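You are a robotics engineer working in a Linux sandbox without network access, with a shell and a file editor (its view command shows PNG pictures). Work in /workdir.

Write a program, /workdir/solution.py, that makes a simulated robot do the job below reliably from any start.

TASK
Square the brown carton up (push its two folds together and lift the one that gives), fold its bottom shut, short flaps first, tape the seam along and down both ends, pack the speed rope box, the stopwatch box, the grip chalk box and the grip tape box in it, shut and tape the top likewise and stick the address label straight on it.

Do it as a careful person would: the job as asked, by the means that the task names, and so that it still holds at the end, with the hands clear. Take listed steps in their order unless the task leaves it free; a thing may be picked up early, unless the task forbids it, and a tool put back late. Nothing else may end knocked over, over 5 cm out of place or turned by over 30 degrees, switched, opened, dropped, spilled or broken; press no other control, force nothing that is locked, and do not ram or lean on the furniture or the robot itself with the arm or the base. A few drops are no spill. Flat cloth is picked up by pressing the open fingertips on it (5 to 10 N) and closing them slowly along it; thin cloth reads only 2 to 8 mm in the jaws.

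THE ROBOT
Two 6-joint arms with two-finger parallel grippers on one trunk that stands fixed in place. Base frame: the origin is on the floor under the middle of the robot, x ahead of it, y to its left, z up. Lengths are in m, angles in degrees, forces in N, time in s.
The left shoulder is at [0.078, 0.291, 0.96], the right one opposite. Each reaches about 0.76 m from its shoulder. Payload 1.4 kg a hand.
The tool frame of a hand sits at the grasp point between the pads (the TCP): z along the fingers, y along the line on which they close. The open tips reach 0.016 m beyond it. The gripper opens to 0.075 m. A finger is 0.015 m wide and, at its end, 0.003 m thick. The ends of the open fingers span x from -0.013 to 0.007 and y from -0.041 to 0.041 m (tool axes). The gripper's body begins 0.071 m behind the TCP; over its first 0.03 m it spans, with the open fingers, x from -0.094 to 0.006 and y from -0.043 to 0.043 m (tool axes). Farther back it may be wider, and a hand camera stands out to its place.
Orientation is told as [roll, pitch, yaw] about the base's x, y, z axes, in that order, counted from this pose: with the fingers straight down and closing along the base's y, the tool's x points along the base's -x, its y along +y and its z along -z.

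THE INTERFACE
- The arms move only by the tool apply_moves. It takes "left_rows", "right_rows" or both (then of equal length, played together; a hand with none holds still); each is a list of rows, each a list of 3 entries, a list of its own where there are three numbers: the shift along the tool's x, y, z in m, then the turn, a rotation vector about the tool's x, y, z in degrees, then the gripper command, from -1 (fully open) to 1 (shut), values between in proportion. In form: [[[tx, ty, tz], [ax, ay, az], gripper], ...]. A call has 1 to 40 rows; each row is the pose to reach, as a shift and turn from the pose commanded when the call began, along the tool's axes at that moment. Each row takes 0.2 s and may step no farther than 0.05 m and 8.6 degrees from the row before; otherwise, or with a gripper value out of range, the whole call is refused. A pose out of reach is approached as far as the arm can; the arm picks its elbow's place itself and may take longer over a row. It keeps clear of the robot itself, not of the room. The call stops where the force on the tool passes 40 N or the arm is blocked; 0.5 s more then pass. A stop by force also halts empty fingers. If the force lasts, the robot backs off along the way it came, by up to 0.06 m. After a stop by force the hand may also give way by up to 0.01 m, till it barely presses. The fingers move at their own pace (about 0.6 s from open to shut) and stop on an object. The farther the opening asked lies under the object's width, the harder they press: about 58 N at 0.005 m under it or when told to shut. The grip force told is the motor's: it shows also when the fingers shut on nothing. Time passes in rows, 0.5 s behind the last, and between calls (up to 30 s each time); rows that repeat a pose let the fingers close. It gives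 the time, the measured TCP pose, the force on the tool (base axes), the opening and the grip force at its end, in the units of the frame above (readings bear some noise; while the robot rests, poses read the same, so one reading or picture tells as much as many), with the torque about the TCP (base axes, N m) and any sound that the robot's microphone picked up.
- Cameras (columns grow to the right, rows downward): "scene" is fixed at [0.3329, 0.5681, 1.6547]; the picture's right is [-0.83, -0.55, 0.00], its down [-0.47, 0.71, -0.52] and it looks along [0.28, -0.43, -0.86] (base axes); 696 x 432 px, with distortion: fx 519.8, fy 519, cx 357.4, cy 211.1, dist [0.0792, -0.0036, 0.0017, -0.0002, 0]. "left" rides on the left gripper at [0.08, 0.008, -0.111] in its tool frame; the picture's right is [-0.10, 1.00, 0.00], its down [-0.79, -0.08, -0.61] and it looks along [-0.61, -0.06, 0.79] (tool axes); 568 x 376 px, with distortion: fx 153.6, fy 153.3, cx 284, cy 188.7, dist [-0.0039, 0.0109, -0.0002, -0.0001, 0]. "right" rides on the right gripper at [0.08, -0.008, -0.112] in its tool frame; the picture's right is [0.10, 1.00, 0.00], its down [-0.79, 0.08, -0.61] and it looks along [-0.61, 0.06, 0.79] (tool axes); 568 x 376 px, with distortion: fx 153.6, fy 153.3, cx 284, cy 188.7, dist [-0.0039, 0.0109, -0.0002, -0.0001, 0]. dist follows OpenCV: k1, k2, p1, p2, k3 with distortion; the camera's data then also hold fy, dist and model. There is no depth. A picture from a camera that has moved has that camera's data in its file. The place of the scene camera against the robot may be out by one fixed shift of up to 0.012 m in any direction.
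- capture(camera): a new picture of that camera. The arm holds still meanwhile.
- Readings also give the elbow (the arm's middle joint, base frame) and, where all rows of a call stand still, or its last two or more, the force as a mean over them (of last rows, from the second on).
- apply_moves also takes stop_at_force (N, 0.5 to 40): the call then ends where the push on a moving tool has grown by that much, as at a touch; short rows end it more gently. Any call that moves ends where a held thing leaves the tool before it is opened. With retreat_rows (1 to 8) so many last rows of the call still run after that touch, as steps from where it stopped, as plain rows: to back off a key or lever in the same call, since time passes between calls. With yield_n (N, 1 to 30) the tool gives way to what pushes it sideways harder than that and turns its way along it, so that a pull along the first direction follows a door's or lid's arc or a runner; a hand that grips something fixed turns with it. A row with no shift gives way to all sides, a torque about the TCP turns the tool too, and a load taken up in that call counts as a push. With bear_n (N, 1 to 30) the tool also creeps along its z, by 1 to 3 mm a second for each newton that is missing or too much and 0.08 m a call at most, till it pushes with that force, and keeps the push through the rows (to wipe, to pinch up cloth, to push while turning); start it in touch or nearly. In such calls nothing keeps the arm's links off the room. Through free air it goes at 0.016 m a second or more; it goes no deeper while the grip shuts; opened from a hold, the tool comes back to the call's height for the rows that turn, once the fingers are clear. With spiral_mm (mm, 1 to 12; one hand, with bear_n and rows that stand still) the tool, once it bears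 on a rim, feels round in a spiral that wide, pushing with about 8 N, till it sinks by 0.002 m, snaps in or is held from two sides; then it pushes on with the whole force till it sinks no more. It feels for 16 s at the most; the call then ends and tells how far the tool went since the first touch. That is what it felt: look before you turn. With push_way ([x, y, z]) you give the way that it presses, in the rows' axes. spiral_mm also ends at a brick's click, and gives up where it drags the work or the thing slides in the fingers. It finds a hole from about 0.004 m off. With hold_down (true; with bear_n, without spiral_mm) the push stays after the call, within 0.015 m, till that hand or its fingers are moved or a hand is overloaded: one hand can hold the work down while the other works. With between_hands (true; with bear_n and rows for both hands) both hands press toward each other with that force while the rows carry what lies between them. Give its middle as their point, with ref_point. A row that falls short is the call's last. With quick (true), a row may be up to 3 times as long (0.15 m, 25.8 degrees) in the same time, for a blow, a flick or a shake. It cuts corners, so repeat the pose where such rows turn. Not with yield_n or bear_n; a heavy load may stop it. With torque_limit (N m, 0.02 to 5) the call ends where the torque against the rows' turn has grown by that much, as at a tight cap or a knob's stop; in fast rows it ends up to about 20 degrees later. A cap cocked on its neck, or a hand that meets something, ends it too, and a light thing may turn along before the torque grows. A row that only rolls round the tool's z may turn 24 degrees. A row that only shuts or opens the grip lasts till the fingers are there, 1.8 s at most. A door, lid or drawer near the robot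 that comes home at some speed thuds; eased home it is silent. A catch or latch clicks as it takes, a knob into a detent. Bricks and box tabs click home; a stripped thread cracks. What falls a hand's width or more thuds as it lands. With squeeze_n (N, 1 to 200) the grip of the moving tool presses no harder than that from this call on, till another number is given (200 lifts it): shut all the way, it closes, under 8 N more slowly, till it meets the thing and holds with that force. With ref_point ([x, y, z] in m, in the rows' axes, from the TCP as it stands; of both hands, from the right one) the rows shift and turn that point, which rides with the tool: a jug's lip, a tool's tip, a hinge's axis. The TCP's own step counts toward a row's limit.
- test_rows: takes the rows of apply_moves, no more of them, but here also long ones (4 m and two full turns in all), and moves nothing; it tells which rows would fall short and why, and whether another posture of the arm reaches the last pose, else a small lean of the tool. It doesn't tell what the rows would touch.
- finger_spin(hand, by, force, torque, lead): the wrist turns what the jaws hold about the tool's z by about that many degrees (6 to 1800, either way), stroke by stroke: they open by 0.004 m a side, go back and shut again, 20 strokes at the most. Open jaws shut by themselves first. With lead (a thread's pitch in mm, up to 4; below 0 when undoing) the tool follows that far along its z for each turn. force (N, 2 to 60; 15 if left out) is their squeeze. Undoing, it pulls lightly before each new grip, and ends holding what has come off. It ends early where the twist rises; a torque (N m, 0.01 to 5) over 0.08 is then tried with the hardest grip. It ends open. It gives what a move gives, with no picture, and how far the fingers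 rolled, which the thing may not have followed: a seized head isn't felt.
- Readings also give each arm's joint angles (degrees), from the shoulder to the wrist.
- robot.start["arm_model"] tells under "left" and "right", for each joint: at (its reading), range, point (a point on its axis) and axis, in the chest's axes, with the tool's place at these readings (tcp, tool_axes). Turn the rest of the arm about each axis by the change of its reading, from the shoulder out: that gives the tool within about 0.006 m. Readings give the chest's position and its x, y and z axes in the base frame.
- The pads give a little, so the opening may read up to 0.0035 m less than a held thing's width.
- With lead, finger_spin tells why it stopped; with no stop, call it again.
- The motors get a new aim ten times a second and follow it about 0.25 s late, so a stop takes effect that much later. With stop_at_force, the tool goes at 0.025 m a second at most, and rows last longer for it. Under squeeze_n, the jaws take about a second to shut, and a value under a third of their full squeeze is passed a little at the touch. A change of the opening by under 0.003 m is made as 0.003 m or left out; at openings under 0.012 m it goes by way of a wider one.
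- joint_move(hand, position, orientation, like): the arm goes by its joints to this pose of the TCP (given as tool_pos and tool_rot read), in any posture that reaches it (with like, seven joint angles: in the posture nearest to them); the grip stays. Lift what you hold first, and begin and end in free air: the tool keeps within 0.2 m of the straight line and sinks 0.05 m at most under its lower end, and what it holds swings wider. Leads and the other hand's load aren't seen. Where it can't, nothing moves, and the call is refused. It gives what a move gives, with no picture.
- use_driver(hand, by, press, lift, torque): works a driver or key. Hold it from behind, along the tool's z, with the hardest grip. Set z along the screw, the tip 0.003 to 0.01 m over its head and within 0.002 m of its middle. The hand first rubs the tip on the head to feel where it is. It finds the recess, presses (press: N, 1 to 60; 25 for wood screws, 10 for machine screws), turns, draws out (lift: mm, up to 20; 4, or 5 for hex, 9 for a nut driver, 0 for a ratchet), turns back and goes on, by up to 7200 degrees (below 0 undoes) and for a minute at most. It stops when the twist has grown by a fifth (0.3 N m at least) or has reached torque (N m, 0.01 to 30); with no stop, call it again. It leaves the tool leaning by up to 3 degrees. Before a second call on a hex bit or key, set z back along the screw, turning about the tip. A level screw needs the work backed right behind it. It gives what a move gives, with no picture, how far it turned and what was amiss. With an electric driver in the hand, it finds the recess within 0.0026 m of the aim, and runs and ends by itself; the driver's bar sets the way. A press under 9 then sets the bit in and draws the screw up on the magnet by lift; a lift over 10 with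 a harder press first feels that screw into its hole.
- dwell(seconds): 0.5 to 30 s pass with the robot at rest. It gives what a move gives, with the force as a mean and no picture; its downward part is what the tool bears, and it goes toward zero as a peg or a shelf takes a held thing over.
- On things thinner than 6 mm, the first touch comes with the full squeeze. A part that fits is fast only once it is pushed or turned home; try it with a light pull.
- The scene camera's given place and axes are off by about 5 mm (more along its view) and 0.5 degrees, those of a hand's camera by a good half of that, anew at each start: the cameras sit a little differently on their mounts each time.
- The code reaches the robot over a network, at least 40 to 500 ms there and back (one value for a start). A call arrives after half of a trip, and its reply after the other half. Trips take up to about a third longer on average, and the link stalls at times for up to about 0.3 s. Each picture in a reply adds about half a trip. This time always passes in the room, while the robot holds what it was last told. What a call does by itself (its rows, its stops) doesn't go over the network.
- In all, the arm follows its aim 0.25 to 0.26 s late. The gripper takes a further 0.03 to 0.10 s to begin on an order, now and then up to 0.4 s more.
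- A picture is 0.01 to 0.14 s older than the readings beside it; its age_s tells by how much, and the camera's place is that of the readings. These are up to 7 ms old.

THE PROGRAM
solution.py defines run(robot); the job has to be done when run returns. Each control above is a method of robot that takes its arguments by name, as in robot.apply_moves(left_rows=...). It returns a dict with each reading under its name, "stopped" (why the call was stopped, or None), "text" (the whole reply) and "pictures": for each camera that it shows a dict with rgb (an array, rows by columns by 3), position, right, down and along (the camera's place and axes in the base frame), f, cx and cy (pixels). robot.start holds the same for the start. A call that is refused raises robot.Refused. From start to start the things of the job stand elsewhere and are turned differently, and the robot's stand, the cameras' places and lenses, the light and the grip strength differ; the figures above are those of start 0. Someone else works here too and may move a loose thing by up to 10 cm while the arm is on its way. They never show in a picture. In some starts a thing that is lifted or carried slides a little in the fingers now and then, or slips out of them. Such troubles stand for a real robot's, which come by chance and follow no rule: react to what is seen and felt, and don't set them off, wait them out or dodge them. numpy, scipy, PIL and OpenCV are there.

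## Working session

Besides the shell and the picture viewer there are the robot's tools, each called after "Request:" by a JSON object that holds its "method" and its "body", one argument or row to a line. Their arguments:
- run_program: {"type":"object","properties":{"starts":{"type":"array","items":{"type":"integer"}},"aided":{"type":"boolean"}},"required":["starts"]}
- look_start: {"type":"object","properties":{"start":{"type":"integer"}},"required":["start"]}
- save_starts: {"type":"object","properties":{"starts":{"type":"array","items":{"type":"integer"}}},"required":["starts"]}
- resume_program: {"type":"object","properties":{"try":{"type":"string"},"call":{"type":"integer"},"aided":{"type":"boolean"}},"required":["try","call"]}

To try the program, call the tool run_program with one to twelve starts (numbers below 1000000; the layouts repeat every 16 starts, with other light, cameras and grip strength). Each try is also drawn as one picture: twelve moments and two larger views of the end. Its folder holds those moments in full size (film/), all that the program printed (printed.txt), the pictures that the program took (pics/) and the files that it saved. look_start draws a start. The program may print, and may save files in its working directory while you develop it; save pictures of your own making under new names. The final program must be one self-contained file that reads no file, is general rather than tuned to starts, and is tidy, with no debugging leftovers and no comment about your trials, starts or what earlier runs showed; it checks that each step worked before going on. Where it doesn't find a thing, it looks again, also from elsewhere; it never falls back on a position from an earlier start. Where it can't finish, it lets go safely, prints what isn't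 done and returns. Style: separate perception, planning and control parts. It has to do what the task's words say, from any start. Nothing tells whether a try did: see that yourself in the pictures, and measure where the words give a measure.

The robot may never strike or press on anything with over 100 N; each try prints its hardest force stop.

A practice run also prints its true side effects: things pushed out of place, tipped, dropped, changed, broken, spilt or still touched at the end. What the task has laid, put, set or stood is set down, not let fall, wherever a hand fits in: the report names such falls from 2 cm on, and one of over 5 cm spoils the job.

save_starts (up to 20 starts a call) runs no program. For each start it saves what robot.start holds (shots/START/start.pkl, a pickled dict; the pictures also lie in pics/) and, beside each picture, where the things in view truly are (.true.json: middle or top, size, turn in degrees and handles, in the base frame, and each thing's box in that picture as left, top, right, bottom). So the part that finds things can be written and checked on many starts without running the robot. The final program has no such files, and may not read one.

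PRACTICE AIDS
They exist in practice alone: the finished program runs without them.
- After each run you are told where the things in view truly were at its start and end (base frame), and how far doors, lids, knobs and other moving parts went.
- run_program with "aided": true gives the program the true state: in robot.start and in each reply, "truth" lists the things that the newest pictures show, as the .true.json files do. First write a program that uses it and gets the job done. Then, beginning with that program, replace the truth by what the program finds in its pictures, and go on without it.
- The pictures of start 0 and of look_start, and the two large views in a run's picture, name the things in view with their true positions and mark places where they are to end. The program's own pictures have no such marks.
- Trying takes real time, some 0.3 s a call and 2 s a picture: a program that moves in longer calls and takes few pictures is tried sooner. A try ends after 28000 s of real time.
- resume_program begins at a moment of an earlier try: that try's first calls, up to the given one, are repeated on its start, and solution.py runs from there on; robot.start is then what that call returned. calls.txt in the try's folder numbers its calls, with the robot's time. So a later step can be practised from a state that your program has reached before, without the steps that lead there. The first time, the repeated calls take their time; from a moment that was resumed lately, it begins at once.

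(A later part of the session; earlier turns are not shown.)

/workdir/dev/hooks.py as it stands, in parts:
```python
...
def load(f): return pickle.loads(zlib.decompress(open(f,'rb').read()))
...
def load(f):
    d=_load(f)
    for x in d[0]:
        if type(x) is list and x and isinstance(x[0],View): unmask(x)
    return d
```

Request:
{"method": "run_program", "body": {
  "starts": [112,136,137,138,139,140,141,142,143]
}}

```text
start 112: the program ran to its end; ended at 2022 s after 808 calls; force stops 0; side effects: none; picture: runs/123_start112/film.png
truly, at the start (base frame, m): brown carton middle [0.466, 0.002, 0.724], turned -81.0 degrees; speed rope box middle [0.679, 0.26, 0.738], turned -22.0 degrees; brown carton inside top [0.424, -0.004, 0.8], turned -81.0 degrees; stopwatch box middle [0.444, 0.216, 0.734], turned -116.0 degrees; grip chalk box middle [0.757, 0.124, 0.738], turned -25.0 degrees; grip tape box middle [0.513, 0.374, 0.737], turned 161.0 degrees; address label middle [0.783, -0.256, 0.795], turned -75.0 degrees; brown carton left bottom flap middle [0.381, 0.015, 0.73], turned to 0.0 degrees (shut 90.0, open 0.0); brown carton front bottom flap middle [0.381, -0.011, 0.724], turned to 0.0 degrees (shut 90.0, open 0.0); brown carton left wall middle [0.462, 0.027, 0.73], turned to 2.0 degrees (shut 90.0, open 0.0); brown carton back bottom flap middle [0.403, -0.159, 0.733], turned to 0.0 degrees (shut 90.0, open 0.0); brown carton left top flap middle [0.544, 0.039, 0.73], turned to 0.0 degrees (shut 90.0, open 0.0); brown carton right bottom flap middle [0.411, -0.183, 0.726], turned to -0.0 degrees (shut 90.0, open 0.0); brown carton front top flap middle [0.551, 0.015, 0.724], turned to 0.0 degrees (shut 90.0, open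 0.0); brown carton back wall middle [0.488, -0.146, 0.733], turned to 178.0 degrees (shut 90.0, open 0.0); brown carton right wall middle [0.492, -0.171, 0.726], turned to 2.0 degrees (shut 90.0, open 0.0)
truly, at the end (base frame, m): brown carton middle [0.498, -0.149, 0.772], turned -179.0 degrees; address label middle [0.496, -0.107, 0.822], turned -91.0 degrees; red tape gun middle [0.572, -0.446, 0.749], turned 12.0 degrees; brown carton front top flap middle [0.497, -0.111, 0.82], turned to 90.2 degrees (shut 90.0, open 0.0); brown carton right top flap middle [0.432, -0.074, 0.816], turned to 89.9 degrees (shut 90.0, open 0.0); brown carton right wall middle [0.394, -0.075, 0.772], turned to 89.8 degrees (shut 90.0, open 0.0); brown carton left top flap middle [0.56, -0.071, 0.816], turned to 89.9 degrees (shut 90.0, open 0.0); brown carton back top flap middle [0.495, -0.034, 0.82], turned to 90.2 degrees (shut 90.0, open 0.0); game ball middle [0.455, -0.715, 0.733], turned 90.0 degrees; brown carton left wall middle [0.598, -0.07, 0.772], turned to 89.8 degrees (shut 90.0, open 0.0)
truly, parts that move: brown carton left bottom flap turns from 90 (shut) to 0 (open) degrees: 0 at the start, 0 to 130.9 on the way, 89.7 at the end; brown carton front bottom flap turns from 90 (shut) to 0 (open) degrees: 0 at the start, -12.7 to 90.3 on the way, 90 at the end; brown carton left wall turns from 90 (shut) to 0 (open) degrees: 2 at the start, 2 to 135 on the way, 89.8 at the end; brown carton back bottom flap turns from 90 (shut) to 0 (open) degrees: 0 at the start, -14.2 to 90.3 on the way, 90 at the end; brown carton left top flap turns from 90 (shut) to 0 (open) degrees: 0 at the start, 0 to 127 on the way, 89.9 at the end; brown carton right bottom flap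 turns from 90 (shut) to 0 (open) degrees: -0 at the start, -0 to 130.5 on the way, 89.7 at the end; brown carton front top flap turns from 90 (shut) to 0 (open) degrees: 0 at the start, -123.8 to 90.3 on the way, 90.2 at the end; brown carton back wall turns from 90 (shut) to 0 (open) degrees: 178 at the start, 45 to 178 on the way, 90.2 at the end
While trying to move the grip chalk box: stopped in row 6 (left hand): the held thing left the tool; the commanded pose is now the measured one
While trying to move the grip chalk box: the grip chalk box has been moved
While trying to pack the grip tape box: stopped in row 7 (right hand): the held thing left the tool; the commanded pose is now the measured one

start 136: the program ran to its end; ended at 2006 s after 781 calls; force stops 0; side effects: none; picture: runs/123_start136/film.png
truly, at the start (base frame, m): brown carton middle [0.39, 0.089, 0.724], turned -19.0 degrees; speed rope box middle [0.444, 0.363, 0.738], turned 121.0 degrees; brown carton inside top [0.377, 0.049, 0.8], turned -19.0 degrees; stopwatch box middle [0.288, 0.41, 0.734], turned 177.0 degrees; grip chalk box middle [0.266, 0.265, 0.738], turned -44.0 degrees; grip tape box middle [0.566, 0.263, 0.737], turned -171.0 degrees; address label middle [0.589, -0.187, 0.795], turned -101.0 degrees; red tape gun middle [0.516, -0.394, 0.749], turned 14.0 degrees; brown carton left top flap middle [0.393, 0.175, 0.73], turned to 0.0 degrees (shut 90.0, open 0.0); game ball middle [0.305, -0.665, 0.733], turned 90.0 degrees; brown carton front top flap middle [0.418, 0.171, 0.724], turned to 0.0 degrees (shut 90.0, open 0.0); rod grip middle [0.395, -0.692, 0.73], turned -32.0 degrees; brown carton left wall middle [0.367, 0.097, 0.73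], turned to 2.0 degrees (shut 90.0, open 0.0); bearing clip middle [0.305, -0.729, 0.729], turned -90.0 degrees; label feeder middle [0.629, -0.195, 0.757], turned -101.0 degrees; striker rod middle [0.49, -0.742, 0.763], turned 90.0 degrees
truly, at the end (base frame, m): brown carton middle [0.46, -0.016, 0.772], turned 178.0 degrees; brown carton inside top [0.462, 0.061, 0.73], turned 178.0 degrees; address label middle [0.457, 0.026, 0.822], turned -92.0 degrees; red tape gun middle [0.517, -0.395, 0.749], turned 16.0 degrees; brown carton back top flap middle [0.462, 0.1, 0.82], turned to 90.2 degrees (shut 90.0, open 0.0); brown carton back wall middle [0.463, 0.138, 0.772], turned to 90.8 degrees (shut 90.0, open 0.0); brown carton right top flap middle [0.398, 0.064, 0.816], turned to 89.9 degrees (shut 90.0, open 0.0); brown carton left top flap middle [0.525, 0.058, 0.816], turned to 89.9 degrees (shut 90.0, open 0.0); game ball middle [0.305, -0.665, 0.733], turned 90.0 degrees; label feeder middle [0.629, -0.195, 0.757], turned -101.0 degrees; brown carton right wall middle [0.359, 0.065, 0.772], turned to 89.2 degrees (shut 90.0, open 0.0); rod grip middle [0.395, -0.692, 0.73], turned -32.0 degrees; brown carton front top flap middle [0.461, 0.022, 0.82], turned to 90.2 degrees (shut 90.0, open 0.0); carton leaflet middle [0.754, 0.2, 0.853], turned -86.0 degrees; brown carton left wall middle [0.563, 0.058, 0.772], turned to 89.2 degrees (shut 90.0, open 0.0); striker rod middle [0.49, -0.742, 0.763], turned 90.0 degrees
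truly, parts that move: brown carton left top flap turns from 90 (shut) to 0 (open) degrees: 0 at the start, 0 to 125.6 on the way, 89.9 at the end; brown carton front top flap turns from 90 (shut) to 0 (open) degrees: 0 at the start, -125.8 to 90.3 on the way, 90.2 at the end; brown carton left wall turns from 90 (shut) to 0 (open) degrees: 2 at the start, 2 to 135 on the way, 89.2 at the end; brown carton back top flap turns from 90 (shut) to 0 (open) degrees: 0 at the start, -130.1 to 90.3 on the way, 90.2 at the end; brown carton left bottom flap turns from 90 (shut) to 0 (open) degrees: 0 at the start, 0 to 134.8 on the way, 89.7 at the end; brown carton back bottom flap turns from 90 (shut) to 0 (open) degrees: 0 at the start, -12.7 to 90.3 on the way, 90 at the end; brown carton front bottom flap turns from 90 (shut) to 0 (open) degrees: 0 at the start, -9.4 to 90.3 on the way, 90 at the end; brown carton back wall turns from 90 (shut) to 0 (open) degrees: 178 at the start, 45 to 178 on the way, 90.8 at the end
While trying to move the grip tape box: the fingers did not get hold of the grip tape box

start 137: the program ran to its end; ended at 2251 s after 839 calls; force stops 0; side effects: none; picture: runs/123_start137/film.png
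truly, at the start (base frame, m): brown carton middle [0.385, 0.005, 0.724], turned -90.0 degrees; speed rope box middle [0.447, 0.346, 0.738], turned 101.0 degrees; brown carton inside top [0.343, 0.005, 0.8], turned -90.0 degrees; stopwatch box middle [0.315, 0.2, 0.734], turned 3.0 degrees; grip chalk box middle [0.476, 0.181, 0.738], turned 15.0 degrees; grip tape box middle [0.598, 0.126, 0.737], turned -85.0 degrees; address label middle [0.586, -0.26, 0.795], turned -90.0 degrees; brown carton back bottom flap middle [0.299, -0.145, 0.733], turned to 0.0 degrees (shut 90.0, open 0.0); brown carton back wall middle [0.385, -0.145, 0.733], turned to 178.0 degrees (shut 90.0, open 0.0); brown carton front bottom flap middle [0.299, 0.005, 0.724], turned to 0.0 degrees (shut 90.0, open 0.0); brown carton left bottom flap middle [0.303, 0.03, 0.73], turned to 0.0 degrees (shut 90.0, open 0.0); brown carton left wall middle [0.385, 0.03, 0.73], turned to 2.0 degrees (shut 90.0, open 0.0); brown carton back top flap middle [0.471, -0.145, 0.733], turned to 0.0 degrees (shut 90.0, open 0.0); brown carton front top flap middle [0.471, 0.005, 0.724], turned to 0.0 degrees (shut 90.0, open 0.0); brown carton left top flap middle [0.467, 0.03, 0.73], turned to 0.0 degrees (shut 90.0, open 0.0); label feeder middle [0.626, -0.26, 0.757], turned -90.0 degrees
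truly, at the end (base frame, m): brown carton middle [0.472, -0.135, 0.772], turned -179.0 degrees; address label middle [0.469, -0.093, 0.822], turned -91.0 degrees; red tape gun middle [0.415, -0.426, 0.749], turned 12.0 degrees; brown carton front top flap middle [0.471, -0.097, 0.82], turned to 90.2 degrees (shut 90.0, open 0.0); label feeder middle [0.626, -0.26, 0.757], turned -90.0 degrees; brown carton right top flap middle [0.406, -0.058, 0.816], turned to 89.9 degrees (shut 90.0, open 0.0); brown carton left top flap middle [0.533, -0.057, 0.816], turned to 89.9 degrees (shut 90.0, open 0.0); brown carton right wall middle [0.368, -0.059, 0.772], turned to 89.0 degrees (shut 90.0, open 0.0); brown carton back top flap middle [0.468, -0.019, 0.82], turned to 90.2 degrees (shut 90.0, open 0.0); game ball middle [0.305, -0.715, 0.733], turned 90.0 degrees
truly, parts that move: brown carton back bottom flap turns from 90 (shut) to 0 (open) degrees: 0 at the start, -17.5 to 90.3 on the way, 90 at the end; brown carton back wall turns from 90 (shut) to 0 (open) degrees: 178 at the start, 45 to 178 on the way, 91 at the end; brown carton front bottom flap turns from 90 (shut) to 0 (open) degrees: 0 at the start, -9 to 90.3 on the way, 90 at the end; brown carton left bottom flap turns from 90 (shut) to 0 (open) degrees: 0 at the start, 0 to 131 on the way, 89.7 at the end; brown carton left wall turns from 90 (shut) to 0 (open) degrees: 2 at the start, 2 to 135 on the way, 89 at the end; brown carton back top flap turns from 90 (shut) to 0 (open) degrees: 0 at the start, -128.3 to 90.3 on the way, 90.2 at the end; brown carton front top flap turns from 90 (shut) to 0 (open) degrees: 0 at the start, -125.7 to 90.3 on the way, 90.2 at the end; brown carton left top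 flap turns from 90 (shut) to 0 (open) degrees: 0 at the start, -1 to 121.4 on the way, 89.9 at the end
While trying to move the speed rope box: stopped in row 14 (left hand): the held thing left the tool; the commanded pose is now the measured one
While trying to move the grip chalk box: stopped in row 8 (left hand): the held thing left the tool; the commanded pose is now the measured one
While trying to pack the stopwatch box: stopped in row 6 (right hand): the held thing left the tool; the commanded pose is now the measured one

start 138: the program ran to its end; ended at 2299 s after 819 calls; force stops 0; side effects: none; picture: runs/123_start138/film.png
truly, at the start (base frame, m): brown carton middle [0.423, -0.068, 0.724], turned -94.0 degrees; speed rope box middle [0.388, 0.155, 0.738], turned 1.0 degrees; brown carton inside top [0.381, -0.065, 0.8], turned -94.0 degrees; stopwatch box middle [0.612, 0.281, 0.734], turned -6.0 degrees; grip chalk box middle [0.568, 0.14, 0.738], turned 2.0 degrees; grip tape box middle [0.684, -0.065, 0.737], turned 67.0 degrees; address label middle [0.737, -0.311, 0.795], turned -117.0 degrees; brown carton back bottom flap middle [0.328, -0.212, 0.733], turned to 0.0 degrees (shut 90.0, open 0.0); brown carton front bottom flap middle [0.337, -0.063, 0.724], turned to 0.0 degrees (shut 90.0, open 0.0); brown carton left bottom flap middle [0.343, -0.038, 0.73], turned to 0.0 degrees (shut 90.0, open 0.0); brown carton back wall middle [0.414, -0.218, 0.733], turned to 178.0 degrees (shut 90.0, open 0.0); brown carton left wall middle [0.425, -0.043, 0.73], turned to 2.0 degrees (shut 90.0, open 0.0); brown carton back top flap middle [0.5, -0.223, 0.733], turned to 0.0 degrees (shut 90.0, open 0.0); brown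 carton front top flap middle [0.51, -0.073, 0.724], turned to 0.0 degrees (shut 90.0, open 0.0); brown carton left top flap middle [0.507, -0.048, 0.73], turned to 0.0 degrees (shut 90.0, open 0.0)
truly, at the end (base frame, m): brown carton middle [0.491, -0.091, 0.772], turned -180.0 degrees; address label middle [0.493, -0.048, 0.822], turned -90.0 degrees; red tape gun middle [0.573, -0.508, 0.749], turned 4.0 degrees; brown carton back wall middle [0.49, 0.063, 0.772], turned to 90.2 degrees (shut 90.0, open 0.0); brown carton front top flap middle [0.491, -0.053, 0.82], turned to 90.2 degrees (shut 90.0, open 0.0); brown carton back top flap middle [0.49, 0.024, 0.82], turned to 90.2 degrees (shut 90.0, open 0.0); brown carton right top flap middle [0.427, -0.015, 0.816], turned to 89.9 degrees (shut 90.0, open 0.0)
truly, parts that move: brown carton back bottom flap turns from 90 (shut) to 0 (open) degrees: 0 at the start, -11.1 to 90.3 on the way, 90 at the end; brown carton front bottom flap turns from 90 (shut) to 0 (open) degrees: 0 at the start, -13.1 to 90.3 on the way, 90 at the end; brown carton left bottom flap turns from 90 (shut) to 0 (open) degrees: 0 at the start, 0 to 133.7 on the way, 89.7 at the end; brown carton back wall turns from 90 (shut) to 0 (open) degrees: 178 at the start, 45 to 178 on the way, 90.2 at the end; brown carton left wall turns from 90 (shut) to 0 (open) degrees: 2 at the start, 2 to 135 on the way, 89.8 at the end; brown carton back top flap turns from 90 (shut) to 0 (open) degrees: 0 at the start, -123.5 to 90.3 on the way, 90.2 at the end; brown carton front top flap turns from 90 (shut) to 0 (open) degrees: 0 at the start, -126.4 to 90.3 on the way, 90.2 at the end; brown carton left top flap turns from 90 (shut) to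 0 (open) degrees: 0 at the start, 0 to 120.6 on the way, 89.9 at the end
While trying to move the grip tape box: the fingers did not get hold of the grip tape box
While trying to move the grip tape box: stopped in row 6 (left hand): the held thing left the tool; the commanded pose is now the measured one

start 139: the program ran to its end; ended at 2030 s after 777 calls; force stops 0; side effects: none; picture: runs/123_start139/film.png
truly, at the start (base frame, m): brown carton middle [0.441, 0.006, 0.724], turned -88.0 degrees; speed rope box middle [0.506, 0.332, 0.738], turned 135.0 degrees; brown carton inside top [0.399, 0.004, 0.8], turned -88.0 degrees; stopwatch box middle [0.53, 0.171, 0.735], turned -103.0 degrees; grip chalk box middle [0.704, 0.21, 0.738], turned 110.0 degrees; grip tape box middle [0.709, -0.061, 0.737], turned -12.0 degrees; address label middle [0.737, -0.268, 0.795], turned -71.0 degrees; brown carton left bottom flap middle [0.358, 0.027, 0.73], turned to 0.0 degrees (shut 90.0, open 0.0); brown carton left wall middle [0.44, 0.031, 0.73], turned to 2.0 degrees (shut 90.0, open 0.0); brown carton front bottom flap middle [0.355, 0.002, 0.724], turned to 0.0 degrees (shut 90.0, open 0.0); brown carton left top flap middle [0.522, 0.034, 0.73], turned to 0.0 degrees (shut 90.0, open 0.0); brown carton front top flap middle [0.527, 0.009, 0.724], turned to 0.0 degrees (shut 90.0, open 0.0); red tape gun middle [0.522, -0.422, 0.749], turned 7.0 degrees; brown carton right bottom flap middle [0.366, -0.173, 0.726], turned to -0.0 degrees (shut 90.0, open 0.0); game ball middle [0.405, -0.715, 0.733], turned 90.0 degrees; brown carton back bottom flap middle [0.361, -0.148, 0.733], turned to 0.0 degrees (shut 90.0, open 0.0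)
truly, at the end (base frame, m): brown carton middle [0.492, -0.134, 0.772], turned -178.0 degrees; address label middle [0.492, -0.089, 0.822], turned -90.0 degrees; red tape gun middle [0.525, -0.426, 0.749], turned 8.0 degrees; brown carton front top flap middle [0.491, -0.095, 0.82], turned to 90.3 degrees (shut 90.0, open 0.0); brown carton right top flap middle [0.426, -0.059, 0.816], turned to 89.9 degrees (shut 90.0, open 0.0); brown carton right wall middle [0.388, -0.06, 0.772], turned to 89.8 degrees (shut 90.0, open 0.0); brown carton left top flap middle [0.553, -0.055, 0.816], turned to 89.9 degrees (shut 90.0, open 0.0); brown carton back top flap middle [0.488, -0.018, 0.82], turned to 90.2 degrees (shut 90.0, open 0.0); game ball middle [0.405, -0.715, 0.733], turned 90.0 degrees
truly, parts that move: brown carton left bottom flap turns from 90 (shut) to 0 (open) degrees: 0 at the start, 0 to 127.4 on the way, 89.7 at the end; brown carton left wall turns from 90 (shut) to 0 (open) degrees: 2 at the start, 2 to 135 on the way, 89.8 at the end; brown carton front bottom flap turns from 90 (shut) to 0 (open) degrees: 0 at the start, -10.1 to 90.3 on the way, 90 at the end; brown carton left top flap turns from 90 (shut) to 0 (open) degrees: 0 at the start, 0 to 129.8 on the way, 89.9 at the end; brown carton front top flap turns from 90 (shut) to 0 (open) degrees: 0 at the start, -121.3 to 90.3 on the way, 90.3 at the end; brown carton right bottom flap turns from 90 (shut) to 0 (open) degrees: -0 at the start, -0 to 137 on the way, 89.7 at the end; brown carton back bottom flap turns from 90 (shut) to 0 (open) degrees: 0 at the start, -12.8 to 90.3 on the way, 90 at the end; brown carton back wall turns from 90 (shut) to 0 (open) degrees: 178 at the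 start, 45 to 178 on the way, 90.2 at the end

start 140: the program ran to its end; ended at 1911 s after 740 calls; force stops 0; side effects: none; picture: runs/123_start140/film.png
truly, at the start (base frame, m): brown carton middle [0.404, -0.101, 0.724], turned -85.0 degrees; speed rope box middle [0.399, 0.189, 0.738], turned -15.0 degrees; brown carton inside top [0.362, -0.105, 0.8], turned -85.0 degrees; stopwatch box middle [0.326, 0.07, 0.734], turned 14.0 degrees; grip chalk box middle [0.511, 0.079, 0.738], turned 163.0 degrees; grip tape box middle [0.606, -0.246, 0.738], turned -134.0 degrees; address label middle [0.67, -0.438, 0.795], turned -81.0 degrees; brown carton back bottom flap middle [0.33, -0.258, 0.733], turned to 0.0 degrees (shut 90.0, open 0.0); brown carton back wall middle [0.416, -0.251, 0.733], turned to 178.0 degrees (shut 90.0, open 0.0); brown carton left bottom flap middle [0.32, -0.083, 0.73], turned to 0.0 degrees (shut 90.0, open 0.0); brown carton front bottom flap middle [0.318, -0.108, 0.724], turned to 0.0 degrees (shut 90.0, open 0.0); brown carton back top flap middle [0.502, -0.244, 0.733], turned to 0.0 degrees (shut 90.0, open 0.0); brown carton left wall middle [0.402, -0.076, 0.73], turned to 2.0 degrees (shut 90.0, open 0.0); brown carton front top flap middle [0.49, -0.095, 0.724], turned to 0.0 degrees (shut 90.0, open 0.0); brown carton left top flap middle [0.484, -0.07, 0.73], turned to 0.0 degrees (shut 90.0, open 0.0); red tape gun middle [0.461, -0.564, 0.749], turned 24.0 degrees
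truly, at the end (base frame, m): brown carton middle [0.48, -0.155, 0.772], turned -177.0 degrees; address label middle [0.48, -0.112, 0.822], turned -89.0 degrees; red tape gun middle [0.46, -0.566, 0.749], turned 23.0 degrees; brown carton front top flap middle [0.478, -0.116, 0.82], turned to 90.3 degrees (shut 90.0, open 0.0); brown carton right top flap middle [0.412, -0.081, 0.816], turned to 89.9 degrees (shut 90.0, open 0.0); brown carton left top flap middle [0.539, -0.075, 0.816], turned to 89.9 degrees (shut 90.0, open 0.0); brown carton right wall middle [0.374, -0.083, 0.772], turned to 89.4 degrees (shut 90.0, open 0.0); label feeder middle [0.71, -0.432, 0.757], turned -81.0 degrees; brown carton back top flap middle [0.473, -0.039, 0.82], turned to 90.2 degrees (shut 90.0, open 0.0); brown carton left wall middle [0.577, -0.073, 0.772], turned to 89.4 degrees (shut 90.0, open 0.0)
truly, parts that move: brown carton back bottom flap turns from 90 (shut) to 0 (open) degrees: 0 at the start, -11.3 to 90.3 on the way, 90 at the end; brown carton back wall turns from 90 (shut) to 0 (open) degrees: 178 at the start, 45 to 178 on the way, 90.6 at the end; brown carton left bottom flap turns from 90 (shut) to 0 (open) degrees: 0 at the start, 0 to 128.4 on the way, 89.7 at the end; brown carton front bottom flap turns from 90 (shut) to 0 (open) degrees: 0 at the start, -2.7 to 90.3 on the way, 90 at the end; brown carton back top flap turns from 90 (shut) to 0 (open) degrees: 0 at the start, -123.9 to 90.3 on the way, 90.2 at the end; brown carton left wall turns from 90 (shut) to 0 (open) degrees: 2 at the start, 2 to 135 on the way, 89.4 at the end; brown carton front top flap turns from 90 (shut) to 0 (open) degrees: 0 at the start, -124.9 to 90.3 on the way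, 90.3 at the end; brown carton left top flap turns from 90 (shut) to 0 (open) degrees: 0 at the start, 0 to 126.1 on the way, 89.9 at the end
While trying to move the speed rope box: stopped in row 5 (left hand): the held thing left the tool; the commanded pose is now the measured one

start 141: the program ran to its end; ended at 2048 s after 760 calls; force stops 0; side effects: none; picture: runs/123_start141/film.png
truly, at the start (base frame, m): brown carton middle [0.402, 0.04, 0.724], turned -74.0 degrees; speed rope box middle [0.36, 0.389, 0.738], turned -102.0 degrees; brown carton inside top [0.361, 0.029, 0.8], turned -74.0 degrees; stopwatch box middle [0.279, 0.241, 0.734], turned -53.0 degrees; grip chalk box middle [0.454, 0.314, 0.738], turned -107.0 degrees; grip tape box middle [0.518, 0.232, 0.737], turned 2.0 degrees; address label middle [0.62, -0.181, 0.795], turned -97.0 degrees; brown carton back bottom flap middle [0.359, -0.128, 0.733], turned to 0.0 degrees (shut 90.0, open 0.0); brown carton front bottom flap middle [0.319, 0.017, 0.724], turned to 0.0 degrees (shut 90.0, open 0.0); brown carton left bottom flap middle [0.315, 0.042, 0.73], turned to 0.0 degrees (shut 90.0, open 0.0); brown carton back wall middle [0.443, -0.104, 0.733], turned to 178.0 degrees (shut 90.0, open 0.0); brown carton left wall middle [0.395, 0.064, 0.73], turned to 2.0 degrees (shut 90.0, open 0.0); brown carton left top flap middle [0.474, 0.087, 0.73], turned to 0.0 degrees (shut 90.0, open 0.0); brown carton front top flap middle [0.485, 0.064, 0.724], turned to 0.0 degrees (shut 90.0, open 0.0); brown carton back top flap middle [0.526, -0.08, 0.733], turned to 0.0 degrees (shut 90.0, open 0.0); carton leaflet middle [0.744, 0.208, 0.853], turned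 -87.0 degrees
truly, at the end (base frame, m): brown carton middle [0.459, -0.031, 0.772], turned -178.0 degrees; brown carton inside top [0.456, 0.046, 0.73], turned -178.0 degrees; address label middle [0.454, 0.012, 0.822], turned -88.0 degrees; red tape gun middle [0.468, -0.396, 0.749], turned 17.0 degrees; brown carton back wall middle [0.451, 0.123, 0.772], turned to 91.3 degrees (shut 90.0, open 0.0); brown carton back top flap middle [0.452, 0.084, 0.82], turned to 90.2 degrees (shut 90.0, open 0.0); label feeder middle [0.66, -0.187, 0.757], turned -97.0 degrees; brown carton right top flap middle [0.391, 0.045, 0.816], turned to 89.9 degrees (shut 90.0, open 0.0); rod grip middle [0.395, -0.692, 0.73], turned -32.0 degrees; brown carton left top flap middle [0.519, 0.047, 0.816], turned to 89.9 degrees (shut 90.0, open 0.0); brown carton right wall middle [0.353, 0.043, 0.772], turned to 88.7 degrees (shut 90.0, open 0.0); brown carton front top flap middle [0.458, 0.007, 0.82], turned to 90.3 degrees (shut 90.0, open 0.0)
truly, parts that move: brown carton back bottom flap turns from 90 (shut) to 0 (open) degrees: 0 at the start, -16.6 to 90.3 on the way, 90 at the end; brown carton front bottom flap turns from 90 (shut) to 0 (open) degrees: 0 at the start, -10.4 to 90.3 on the way, 90 at the end; brown carton left bottom flap turns from 90 (shut) to 0 (open) degrees: 0 at the start, 0 to 134 on the way, 89.7 at the end; brown carton back wall turns from 90 (shut) to 0 (open) degrees: 178 at the start, 45 to 178 on the way, 91.3 at the end; brown carton left wall turns from 90 (shut) to 0 (open) degrees: 2 at the start, 2 to 135 on the way, 88.7 at the end; brown carton left top flap turns from 90 (shut) to 0 (open) degrees: 0 at the start, 0 to 127.1 on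 the way, 89.9 at the end; brown carton front top flap turns from 90 (shut) to 0 (open) degrees: 0 at the start, -125.2 to 90.3 on the way, 90.3 at the end; brown carton back top flap turns from 90 (shut) to 0 (open) degrees: 0 at the start, -129.3 to 90.3 on the way, 90.2 at the end

start 142: the program ran to its end; ended at 2121 s after 806 calls; force stops 0; side effects: none; picture: runs/123_start142/film.png
truly, at the start (base frame, m): speed rope box middle [0.452, 0.237, 0.738], turned 102.0 degrees; brown carton inside top [0.511, -0.134, 0.8], turned -120.0 degrees; stopwatch box middle [0.707, 0.259, 0.734], turned 60.0 degrees; grip chalk box middle [0.615, 0.141, 0.738], turned 45.0 degrees; grip tape box middle [0.742, 0.139, 0.737], turned -109.0 degrees; address label middle [0.802, -0.301, 0.795], turned -109.0 degrees; red tape gun middle [0.544, -0.493, 0.749], turned 10.0 degrees; brown carton right wall middle [0.46, -0.307, 0.726], turned to 2.0 degrees (shut 90.0, open 0.0); game ball middle [0.455, -0.765, 0.733], turned 90.0 degrees; brown carton right bottom flap middle [0.389, -0.266, 0.726], turned to -0.0 degrees (shut 90.0, open 0.0); brown carton back wall middle [0.473, -0.285, 0.733], turned to 178.0 degrees (shut 90.0, open 0.0); brown carton back bottom flap middle [0.398, -0.242, 0.733], turned to 0.0 degrees (shut 90.0, open 0.0); brown carton back top flap middle [0.548, -0.328, 0.733], turned to 0.0 degrees (shut 90.0, open 0.0); bearing clip middle [0.455, -0.829, 0.729], turned -90.0 degrees; rod grip middle [0.545, -0.792, 0.73], turned -32.0 degrees; bearing clip middle [0.455, -0.891, 0.729], turned -90.0 degrees
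truly, at the end (base frame, m): brown carton middle [0.482, -0.13, 0.772], turned -176.0 degrees; address label middle [0.479, -0.086, 0.822], turned -87.0 degrees; red tape gun middle [0.546, -0.498, 0.749], turned 11.0 degrees; brown carton front top flap middle [0.479, -0.092, 0.82], turned to 90.1 degrees (shut 90.0, open 0.0); brown carton right top flap middle [0.412, -0.058, 0.816], turned to 89.8 degrees (shut 90.0, open 0.0); brown carton right wall middle [0.374, -0.06, 0.772], turned to 89.5 degrees (shut 90.0, open 0.0); brown carton left top flap middle [0.539, -0.049, 0.816], turned to 89.8 degrees (shut 90.0, open 0.0); brown carton back top flap middle [0.473, -0.015, 0.82], turned to 90.2 degrees (shut 90.0, open 0.0)
truly, parts that move: brown carton right wall turns from 90 (shut) to 0 (open) degrees: 2 at the start, 2 to 135 on the way, 89.5 at the end; brown carton right bottom flap turns from 90 (shut) to 0 (open) degrees: -0 at the start, -0 to 131.2 on the way, 89.7 at the end; brown carton back wall turns from 90 (shut) to 0 (open) degrees: 178 at the start, 45 to 178 on the way, 90.5 at the end; brown carton back bottom flap turns from 90 (shut) to 0 (open) degrees: 0 at the start, -12.9 to 90.3 on the way, 90 at the end; brown carton back top flap turns from 90 (shut) to 0 (open) degrees: 0 at the start, -130.9 to 90.3 on the way, 90.2 at the end; brown carton front bottom flap turns from 90 (shut) to 0 (open) degrees: 0 at the start, -9.3 to 90.3 on the way, 90 at the end; brown carton left bottom flap turns from 90 (shut) to 0 (open) degrees: 0 at the start, 0 to 130.4 on the way, 89.7 at the end; brown carton left wall turns from 90 (shut) to 0 (open) degrees: 2 at the start, 2 to 135 on the way, 89.5 at the end

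start 143: the program ran to its end; ended at 2114 s after 782 calls; force stops 0; side effects: none; picture: runs/123_start143/film.png
truly, at the start (base frame, m): brown carton middle [0.488, -0.127, 0.724], turned -91.0 degrees; speed rope box middle [0.412, 0.294, 0.738], turned 156.0 degrees; brown carton inside top [0.446, -0.126, 0.8], turned -91.0 degrees; stopwatch box middle [0.414, 0.172, 0.734], turned 153.0 degrees; grip chalk box middle [0.531, 0.101, 0.74], turned -50.0 degrees; grip tape box middle [0.661, 0.208, 0.737], turned -159.0 degrees; address label middle [0.706, -0.279, 0.795], turned -99.0 degrees; brown carton front bottom flap middle [0.401, -0.125, 0.724], turned to 0.0 degrees (shut 90.0, open 0.0); brown carton left bottom flap middle [0.406, -0.1, 0.73], turned to 0.0 degrees (shut 90.0, open 0.0); brown carton back bottom flap middle [0.398, -0.275, 0.733], turned to 0.0 degrees (shut 90.0, open 0.0); brown carton left wall middle [0.488, -0.102, 0.73], turned to 2.0 degrees (shut 90.0, open 0.0); brown carton back wall middle [0.484, -0.277, 0.733], turned to 178.0 degrees (shut 90.0, open 0.0); brown carton left top flap middle [0.571, -0.104, 0.73], turned to 0.0 degrees (shut 90.0, open 0.0); brown carton front top flap middle [0.574, -0.129, 0.724], turned to 0.0 degrees (shut 90.0, open 0.0); brown carton back top flap middle [0.571, -0.279, 0.733], turned to 0.0 degrees (shut 90.0, open 0.0); red tape gun middle [0.501, -0.509, 0.749], turned 22.0 degrees
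truly, at the end (base frame, m): brown carton middle [0.492, -0.119, 0.772], turned -178.0 degrees; address label middle [0.493, -0.076, 0.822], turned -90.0 degrees; red tape gun middle [0.502, -0.513, 0.749], turned 22.0 degrees; brown carton front top flap middle [0.491, -0.081, 0.82], turned to 90.3 degrees (shut 90.0, open 0.0); brown carton right top flap middle [0.426, -0.044, 0.816], turned to 89.9 degrees (shut 90.0, open 0.0); brown carton right wall middle [0.388, -0.045, 0.772], turned to 89.8 degrees (shut 90.0, open 0.0); brown carton left top flap middle [0.553, -0.04, 0.816], turned to 89.9 degrees (shut 90.0, open 0.0); brown carton back top flap middle [0.488, -0.004, 0.82], turned to 90.2 degrees (shut 90.0, open 0.0); label feeder middle [0.746, -0.286, 0.757], turned -99.0 degrees
truly, parts that move: brown carton front bottom flap turns from 90 (shut) to 0 (open) degrees: 0 at the start, -10.8 to 90.3 on the way, 90 at the end; brown carton left bottom flap turns from 90 (shut) to 0 (open) degrees: 0 at the start, 0 to 132 on the way, 89.7 at the end; brown carton back bottom flap turns from 90 (shut) to 0 (open) degrees: 0 at the start, -15.9 to 90.3 on the way, 90 at the end; brown carton left wall turns from 90 (shut) to 0 (open) degrees: 2 at the start, 2 to 135 on the way, 89.8 at the end; brown carton back wall turns from 90 (shut) to 0 (open) degrees: 178 at the start, 45 to 178 on the way, 90.2 at the end; brown carton left top flap turns from 90 (shut) to 0 (open) degrees: 0 at the start, 0 to 125.1 on the way, 89.9 at the end; brown carton front top flap turns from 90 (shut) to 0 (open) degrees: 0 at the start, -127.6 to 90.3 on the way, 90.3 at the end; brown carton back top flap turns from 90 (shut) to 0 (open) degrees: 0 at the start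, -124.8 to 90.3 on the way, 90.2 at the end
While trying to pack the grip chalk box: the fingers did not get hold of the grip chalk box
While trying to pack the grip tape box: stopped in row 7 (right hand): the held thing left the tool; the commanded pose is now the measured one
```

```bash
cd /workdir; cat dev/ends.py; python dev/ends.py 123
```

```text
"""montage of the top's tape check (both ends) and the label picture; usage: ends.py RUNPREFIX"""
import glob,json,sys,numpy as np,cv2
rows=[]
for d in sorted(glob.glob(f'/workdir/runs/{sys.argv[1]}*/')):
    fs=sorted(glob.glob(d+'pics/*.json'),key=lambda f:int(f.split('/')[-1].split('_')[0])); J=[json.load(open(f)) for f in fs]
    k=[i for i,(f,j) in enumerate(zip(fs,J)) if 'right' in f[-12:] and j['position'][0]>0.6 and j['position'][2]>0.99 and j['along'][1]>0.7 and i>len(fs)-40]
    if not k: print('none',d); continue
    k=k[-1]; ims=[]
    for i,pt in ((k,(0.56,-0.11,0.79)),(k+1,(0.42,-0.02,0.8)),(len(fs)-2,(0.48,-0.08,0.82))):
        j=J[i]; v=np.array(pt)-j['position']; c=np.array([j['right'],j['down'],j['along']])@v; u=(int(j['cx']+j['f']*c[0]/c[2]),int(j['cy']+j['f']*c[1]/c[2]))
        im=cv2.copyMakeBorder(cv2.imread(fs[i][:-4]+'png'),300,300,300,300,0); im=im[u[1]+300-75:u[1]+300+75,u[0]+300-105:u[0]+300+105].copy()
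        if im.shape[:2]!=(150,210): im=np.zeros((150,210,3),np.uint8)
        cv2.putText(im,d.split('start')[-1][:-1],(2,14),0,0.5,(0,255,255),1); ims.append(im)
    rows.append(np.hstack(ims))
rows+=[rows[0]*0]*(len(rows)%2)
cv2.imwrite('/workdir/v/ends.png',np.vstack([np.hstack(rows[i:i+2]) for i in range(0,len(rows),2)]))
none /workdir/runs/123_start137/
none /workdir/runs/123_start140/
none /workdir/runs/123_start142/
```

View /workdir/v/ends.png

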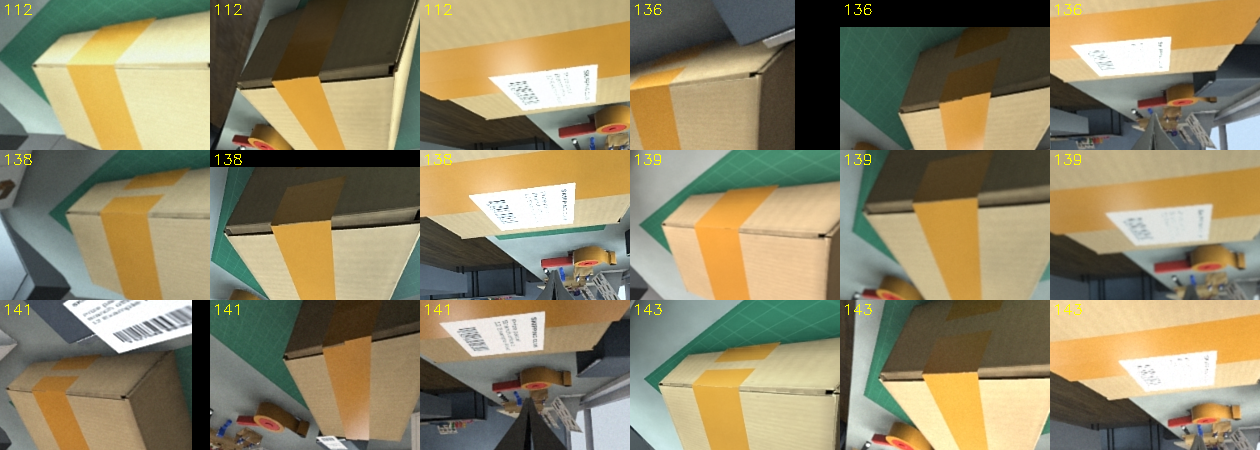

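```bash
cd /workdir; ls runs/123_start137/film; python -c "
from PIL import Image; import glob
for f in sorted(glob.glob('runs/123_start137/film/*'))[-3:]+['runs/123_start137/film.png']: print(f,Image.open(f).size)"
```

```text
00_0s.png
01_54s.png
02_146s.png
03_210s.png
04_343s.png
05_537s.png
06_823s.png
07_1074s.png
08_1327s.png
09_1554s.png
10_1918s.png
11_2251s.png
runs/123_start137/film/09_1554s.png (640, 400)
runs/123_start137/film/10_1918s.png (640, 400)
runs/123_start137/film/11_2251s.png (640, 400)
runs/123_start137/film.png (1280, 1000)
```

```bash
cd /workdir; cat > dev/ends2.py <<'E'
"""the right camera's views from beyond the far end wall and the next left view, for both tapings; usage: ends2.py RUN starts..."""
import glob,json,sys,numpy as np,cv2
rows=[]
for s in sys.argv[2:]:
    d=glob.glob(f'/workdir/runs/{sys.argv[1]}_start{s}/')[0]
    fs=sorted(glob.glob(d+'pics/*.json'),key=lambda f:int(f.split('/')[-1].split('_')[0])); J=[json.load(open(f)) for f in fs]
    k=[i for i,(f,j) in enumerate(zip(fs,J)) if 'right' in f[-12:] and j['position'][0]>0.56 and j['position'][2]>0.9 and i>len(fs)-30 and 'left' in fs[min(i+1,len(fs)-1)][-12:] and j['along'][1]>0.3]
    print(s,len(fs),k); k=k[0] if k else len(fs)-14; ims=[]
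    for i in (k,k+1,len(fs)-2):
        im=cv2.rotate(cv2.imread(fs[i][:-4]+'png'),cv2.ROTATE_180); cv2.putText(im,f'{s} {i}',(2,14),0,0.5,(0,255,255),1); ims.append(im)
    rows.append(np.hstack(ims))
cv2.imwrite('/workdir/v/ends.png',np.vstack(rows))
E
python dev/ends2.py 123 137 140 142
```

```text
137 163 [151]
140 150 [139]
142 155 [143, 150]
```

View /workdir/v/ends.png

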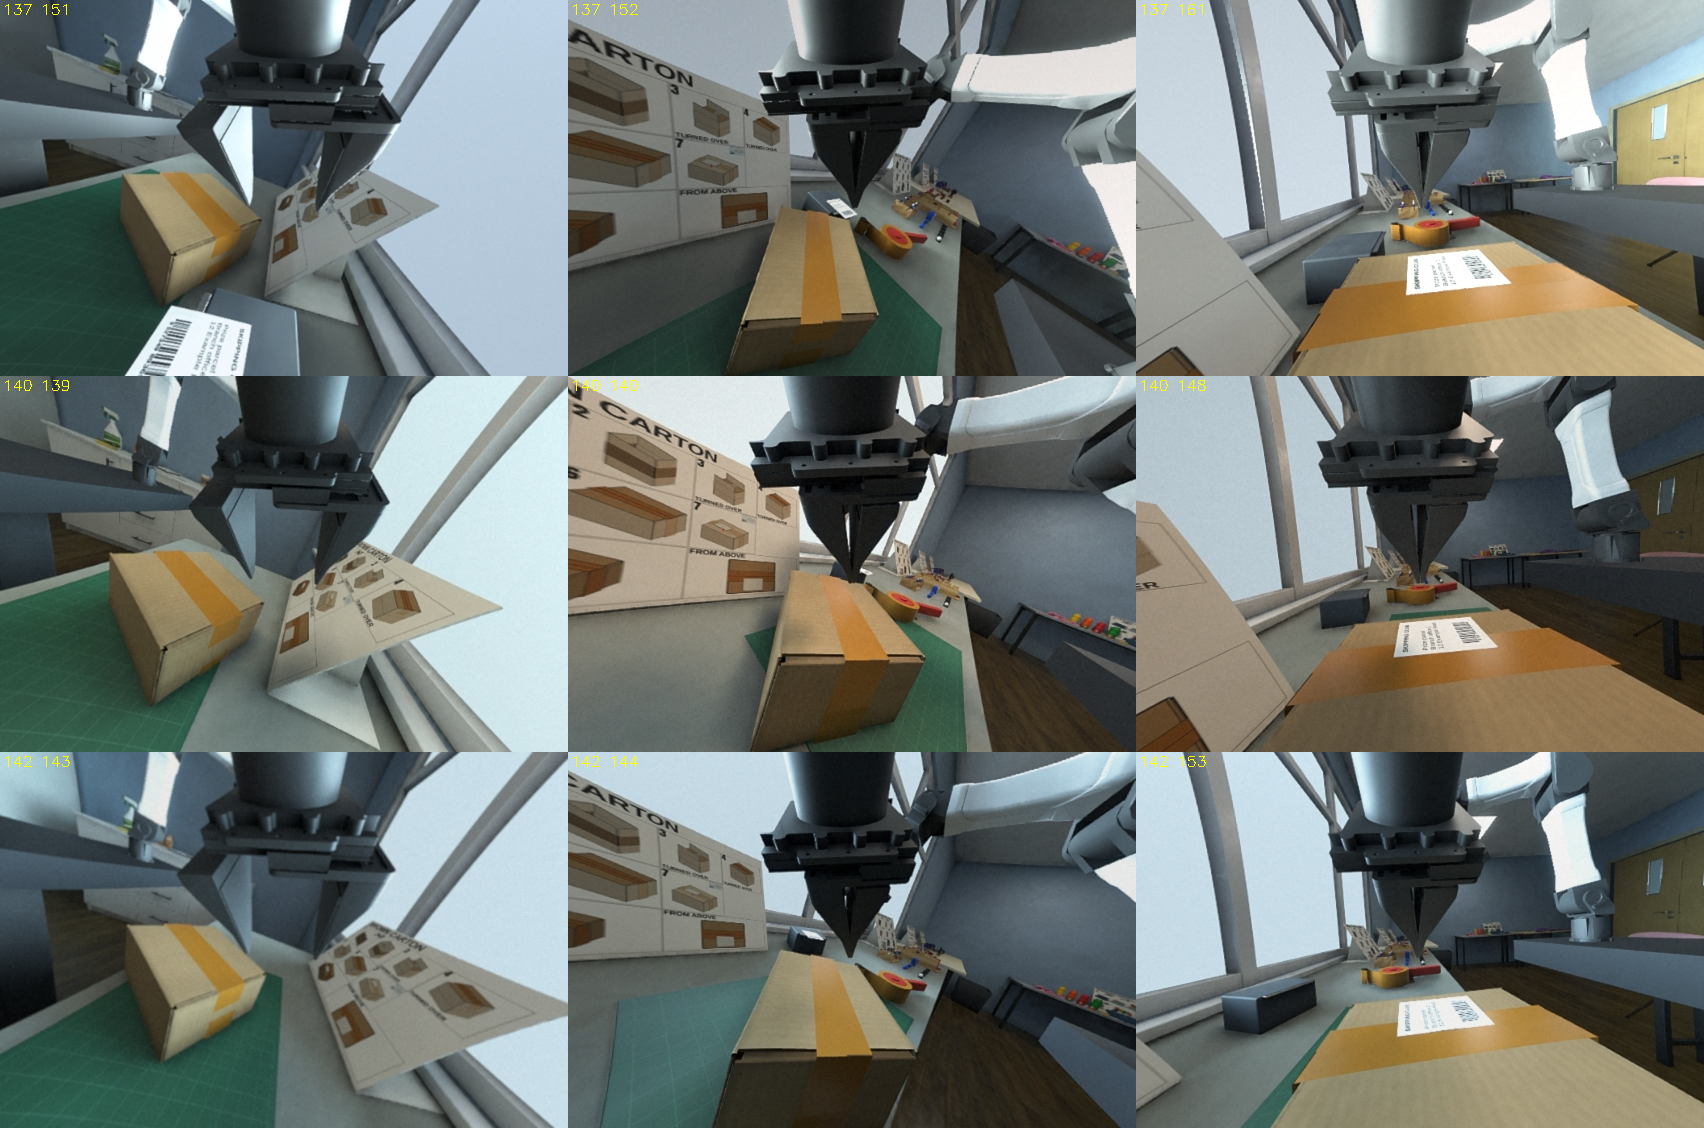

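```bash
cd /workdir; head -30 solution.py; grep -n -i -E "print\(|open\(|pickle|truth|debug|TODO|XXX|trial|earlier run|start [0-9]|layout|sleep|import " solution.py | cut -c1-170; echo; grep -n -E "#" solution.py | grep -v "# ====" | cut -c1-170
```

```text
import contextlib
import copy
import functools
import itertools
import math
import re

import cv2
import numpy as np
from scipy.linalg import block_diag
from scipy.spatial.transform import Rotation

# =====================================================================================
# Geometry: rotations, the arms' kinematics, cameras
# =====================================================================================

HANDS = ("left", "right")
OTHER, SIDE = {"left": "right", "right": "left"}, {"left": -1, "right": 1}
X, Y, Z = np.eye(3)
FREE = np.zeros(3)
SHUT, WIDE, TIP = 0.0, 0.075, 0.016 * Z
FINGERS_DOWN = np.diag([-1.0, 1.0, -1.0])


class Failed(Exception):
    """A step that could not be done or confirmed."""


def vec(*values):
    return np.array(values, float)
1:import contextlib
2:import copy
3:import functools
4:import itertools
5:import math
6:import re
8:import cv2
9:import numpy as np
10:from scipy.linalg import block_diag
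11:from scipy.spatial.transform import Rotation
2232:                print(f"While trying to {what}: {mishap}")
2797:def break_open(worker):
2873:            break_open(worker)
3570:            print(f"Stopped: {trouble}. Not done: {', '.join(what for what, _ in STEPS[k:])}.")

14:# Geometry: rotations, the arms' kinematics, cameras
135:    FLEX = vec(0.035, 0.035, 0.04, 0.55, 0.7, 0.5)  # degrees for each N m that the motors do not notice
255:# Models: the shapes of the things, and of the robot among them
329:    SUPPORT = 0.3  # the share of its edges that pictures must show for it to count as found
330:    form = 0  # the way in which it lies
386:    FORMS = np.array([(0, 1, 2), (0, 2, 1), (2, 1, 0)])  # flat, on its side, on its end
605:# Perception: colours, edges, and fitting a model to pictures
608:# Hue and its tolerance, then the ranges of saturation and brightness, all relative to the colour of the table.
710:        if colour == "orange" and self.into_carton:  # where the card is as deep a brown as a faded orange
716:        if material in PRINTED:  # with white lettering, and a white band along one side
720:        if material in ("red", "tape"):  # which glare, and pale in a glancing light
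723:        if material == "card":  # which may also be in deep shadow, glaring, or under tape
960:# Perception: calibration of the arms from what their cameras see
1133:# Perception: following the things through the job
1241:# Planning: how the hands stand to the things
1303:# A hold gives the hands' waypoints on a carton.
1550:# Where the tool stands in the frame of what it holds.
1671:# Planning: places, grasps, viewpoints and routes
1937:# Control: motion of the two hands
1958:    # ---- readings
2013:    # ---- motion
2185:# Control: going about, looking, taking and setting down
2188:# Joint angles for the survey, the same for both arms, and what is added to them from round to round.
2276:    # ---- free motion
2308:    # ---- looking
2438:    # ---- taking and setting down
2507:# The job: moving the carton about
2641:# The job: moving the boxes about
2760:# The job: squaring the carton up and standing it on its head
2881:# The job: folding the flaps
3138:# The job: taping
3302:# The job: turning the carton over and packing it
3459:    for name in itertools.filterfalse(lambda name: name in worker.packed, Packing.ORDER * 2):  # twice, should one get out again
3460:        with contextlib.suppress(Failed):  # without room on the floor, a box comes to rest on the others
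3470:# The job: the label
3555:# The job as a whole
```

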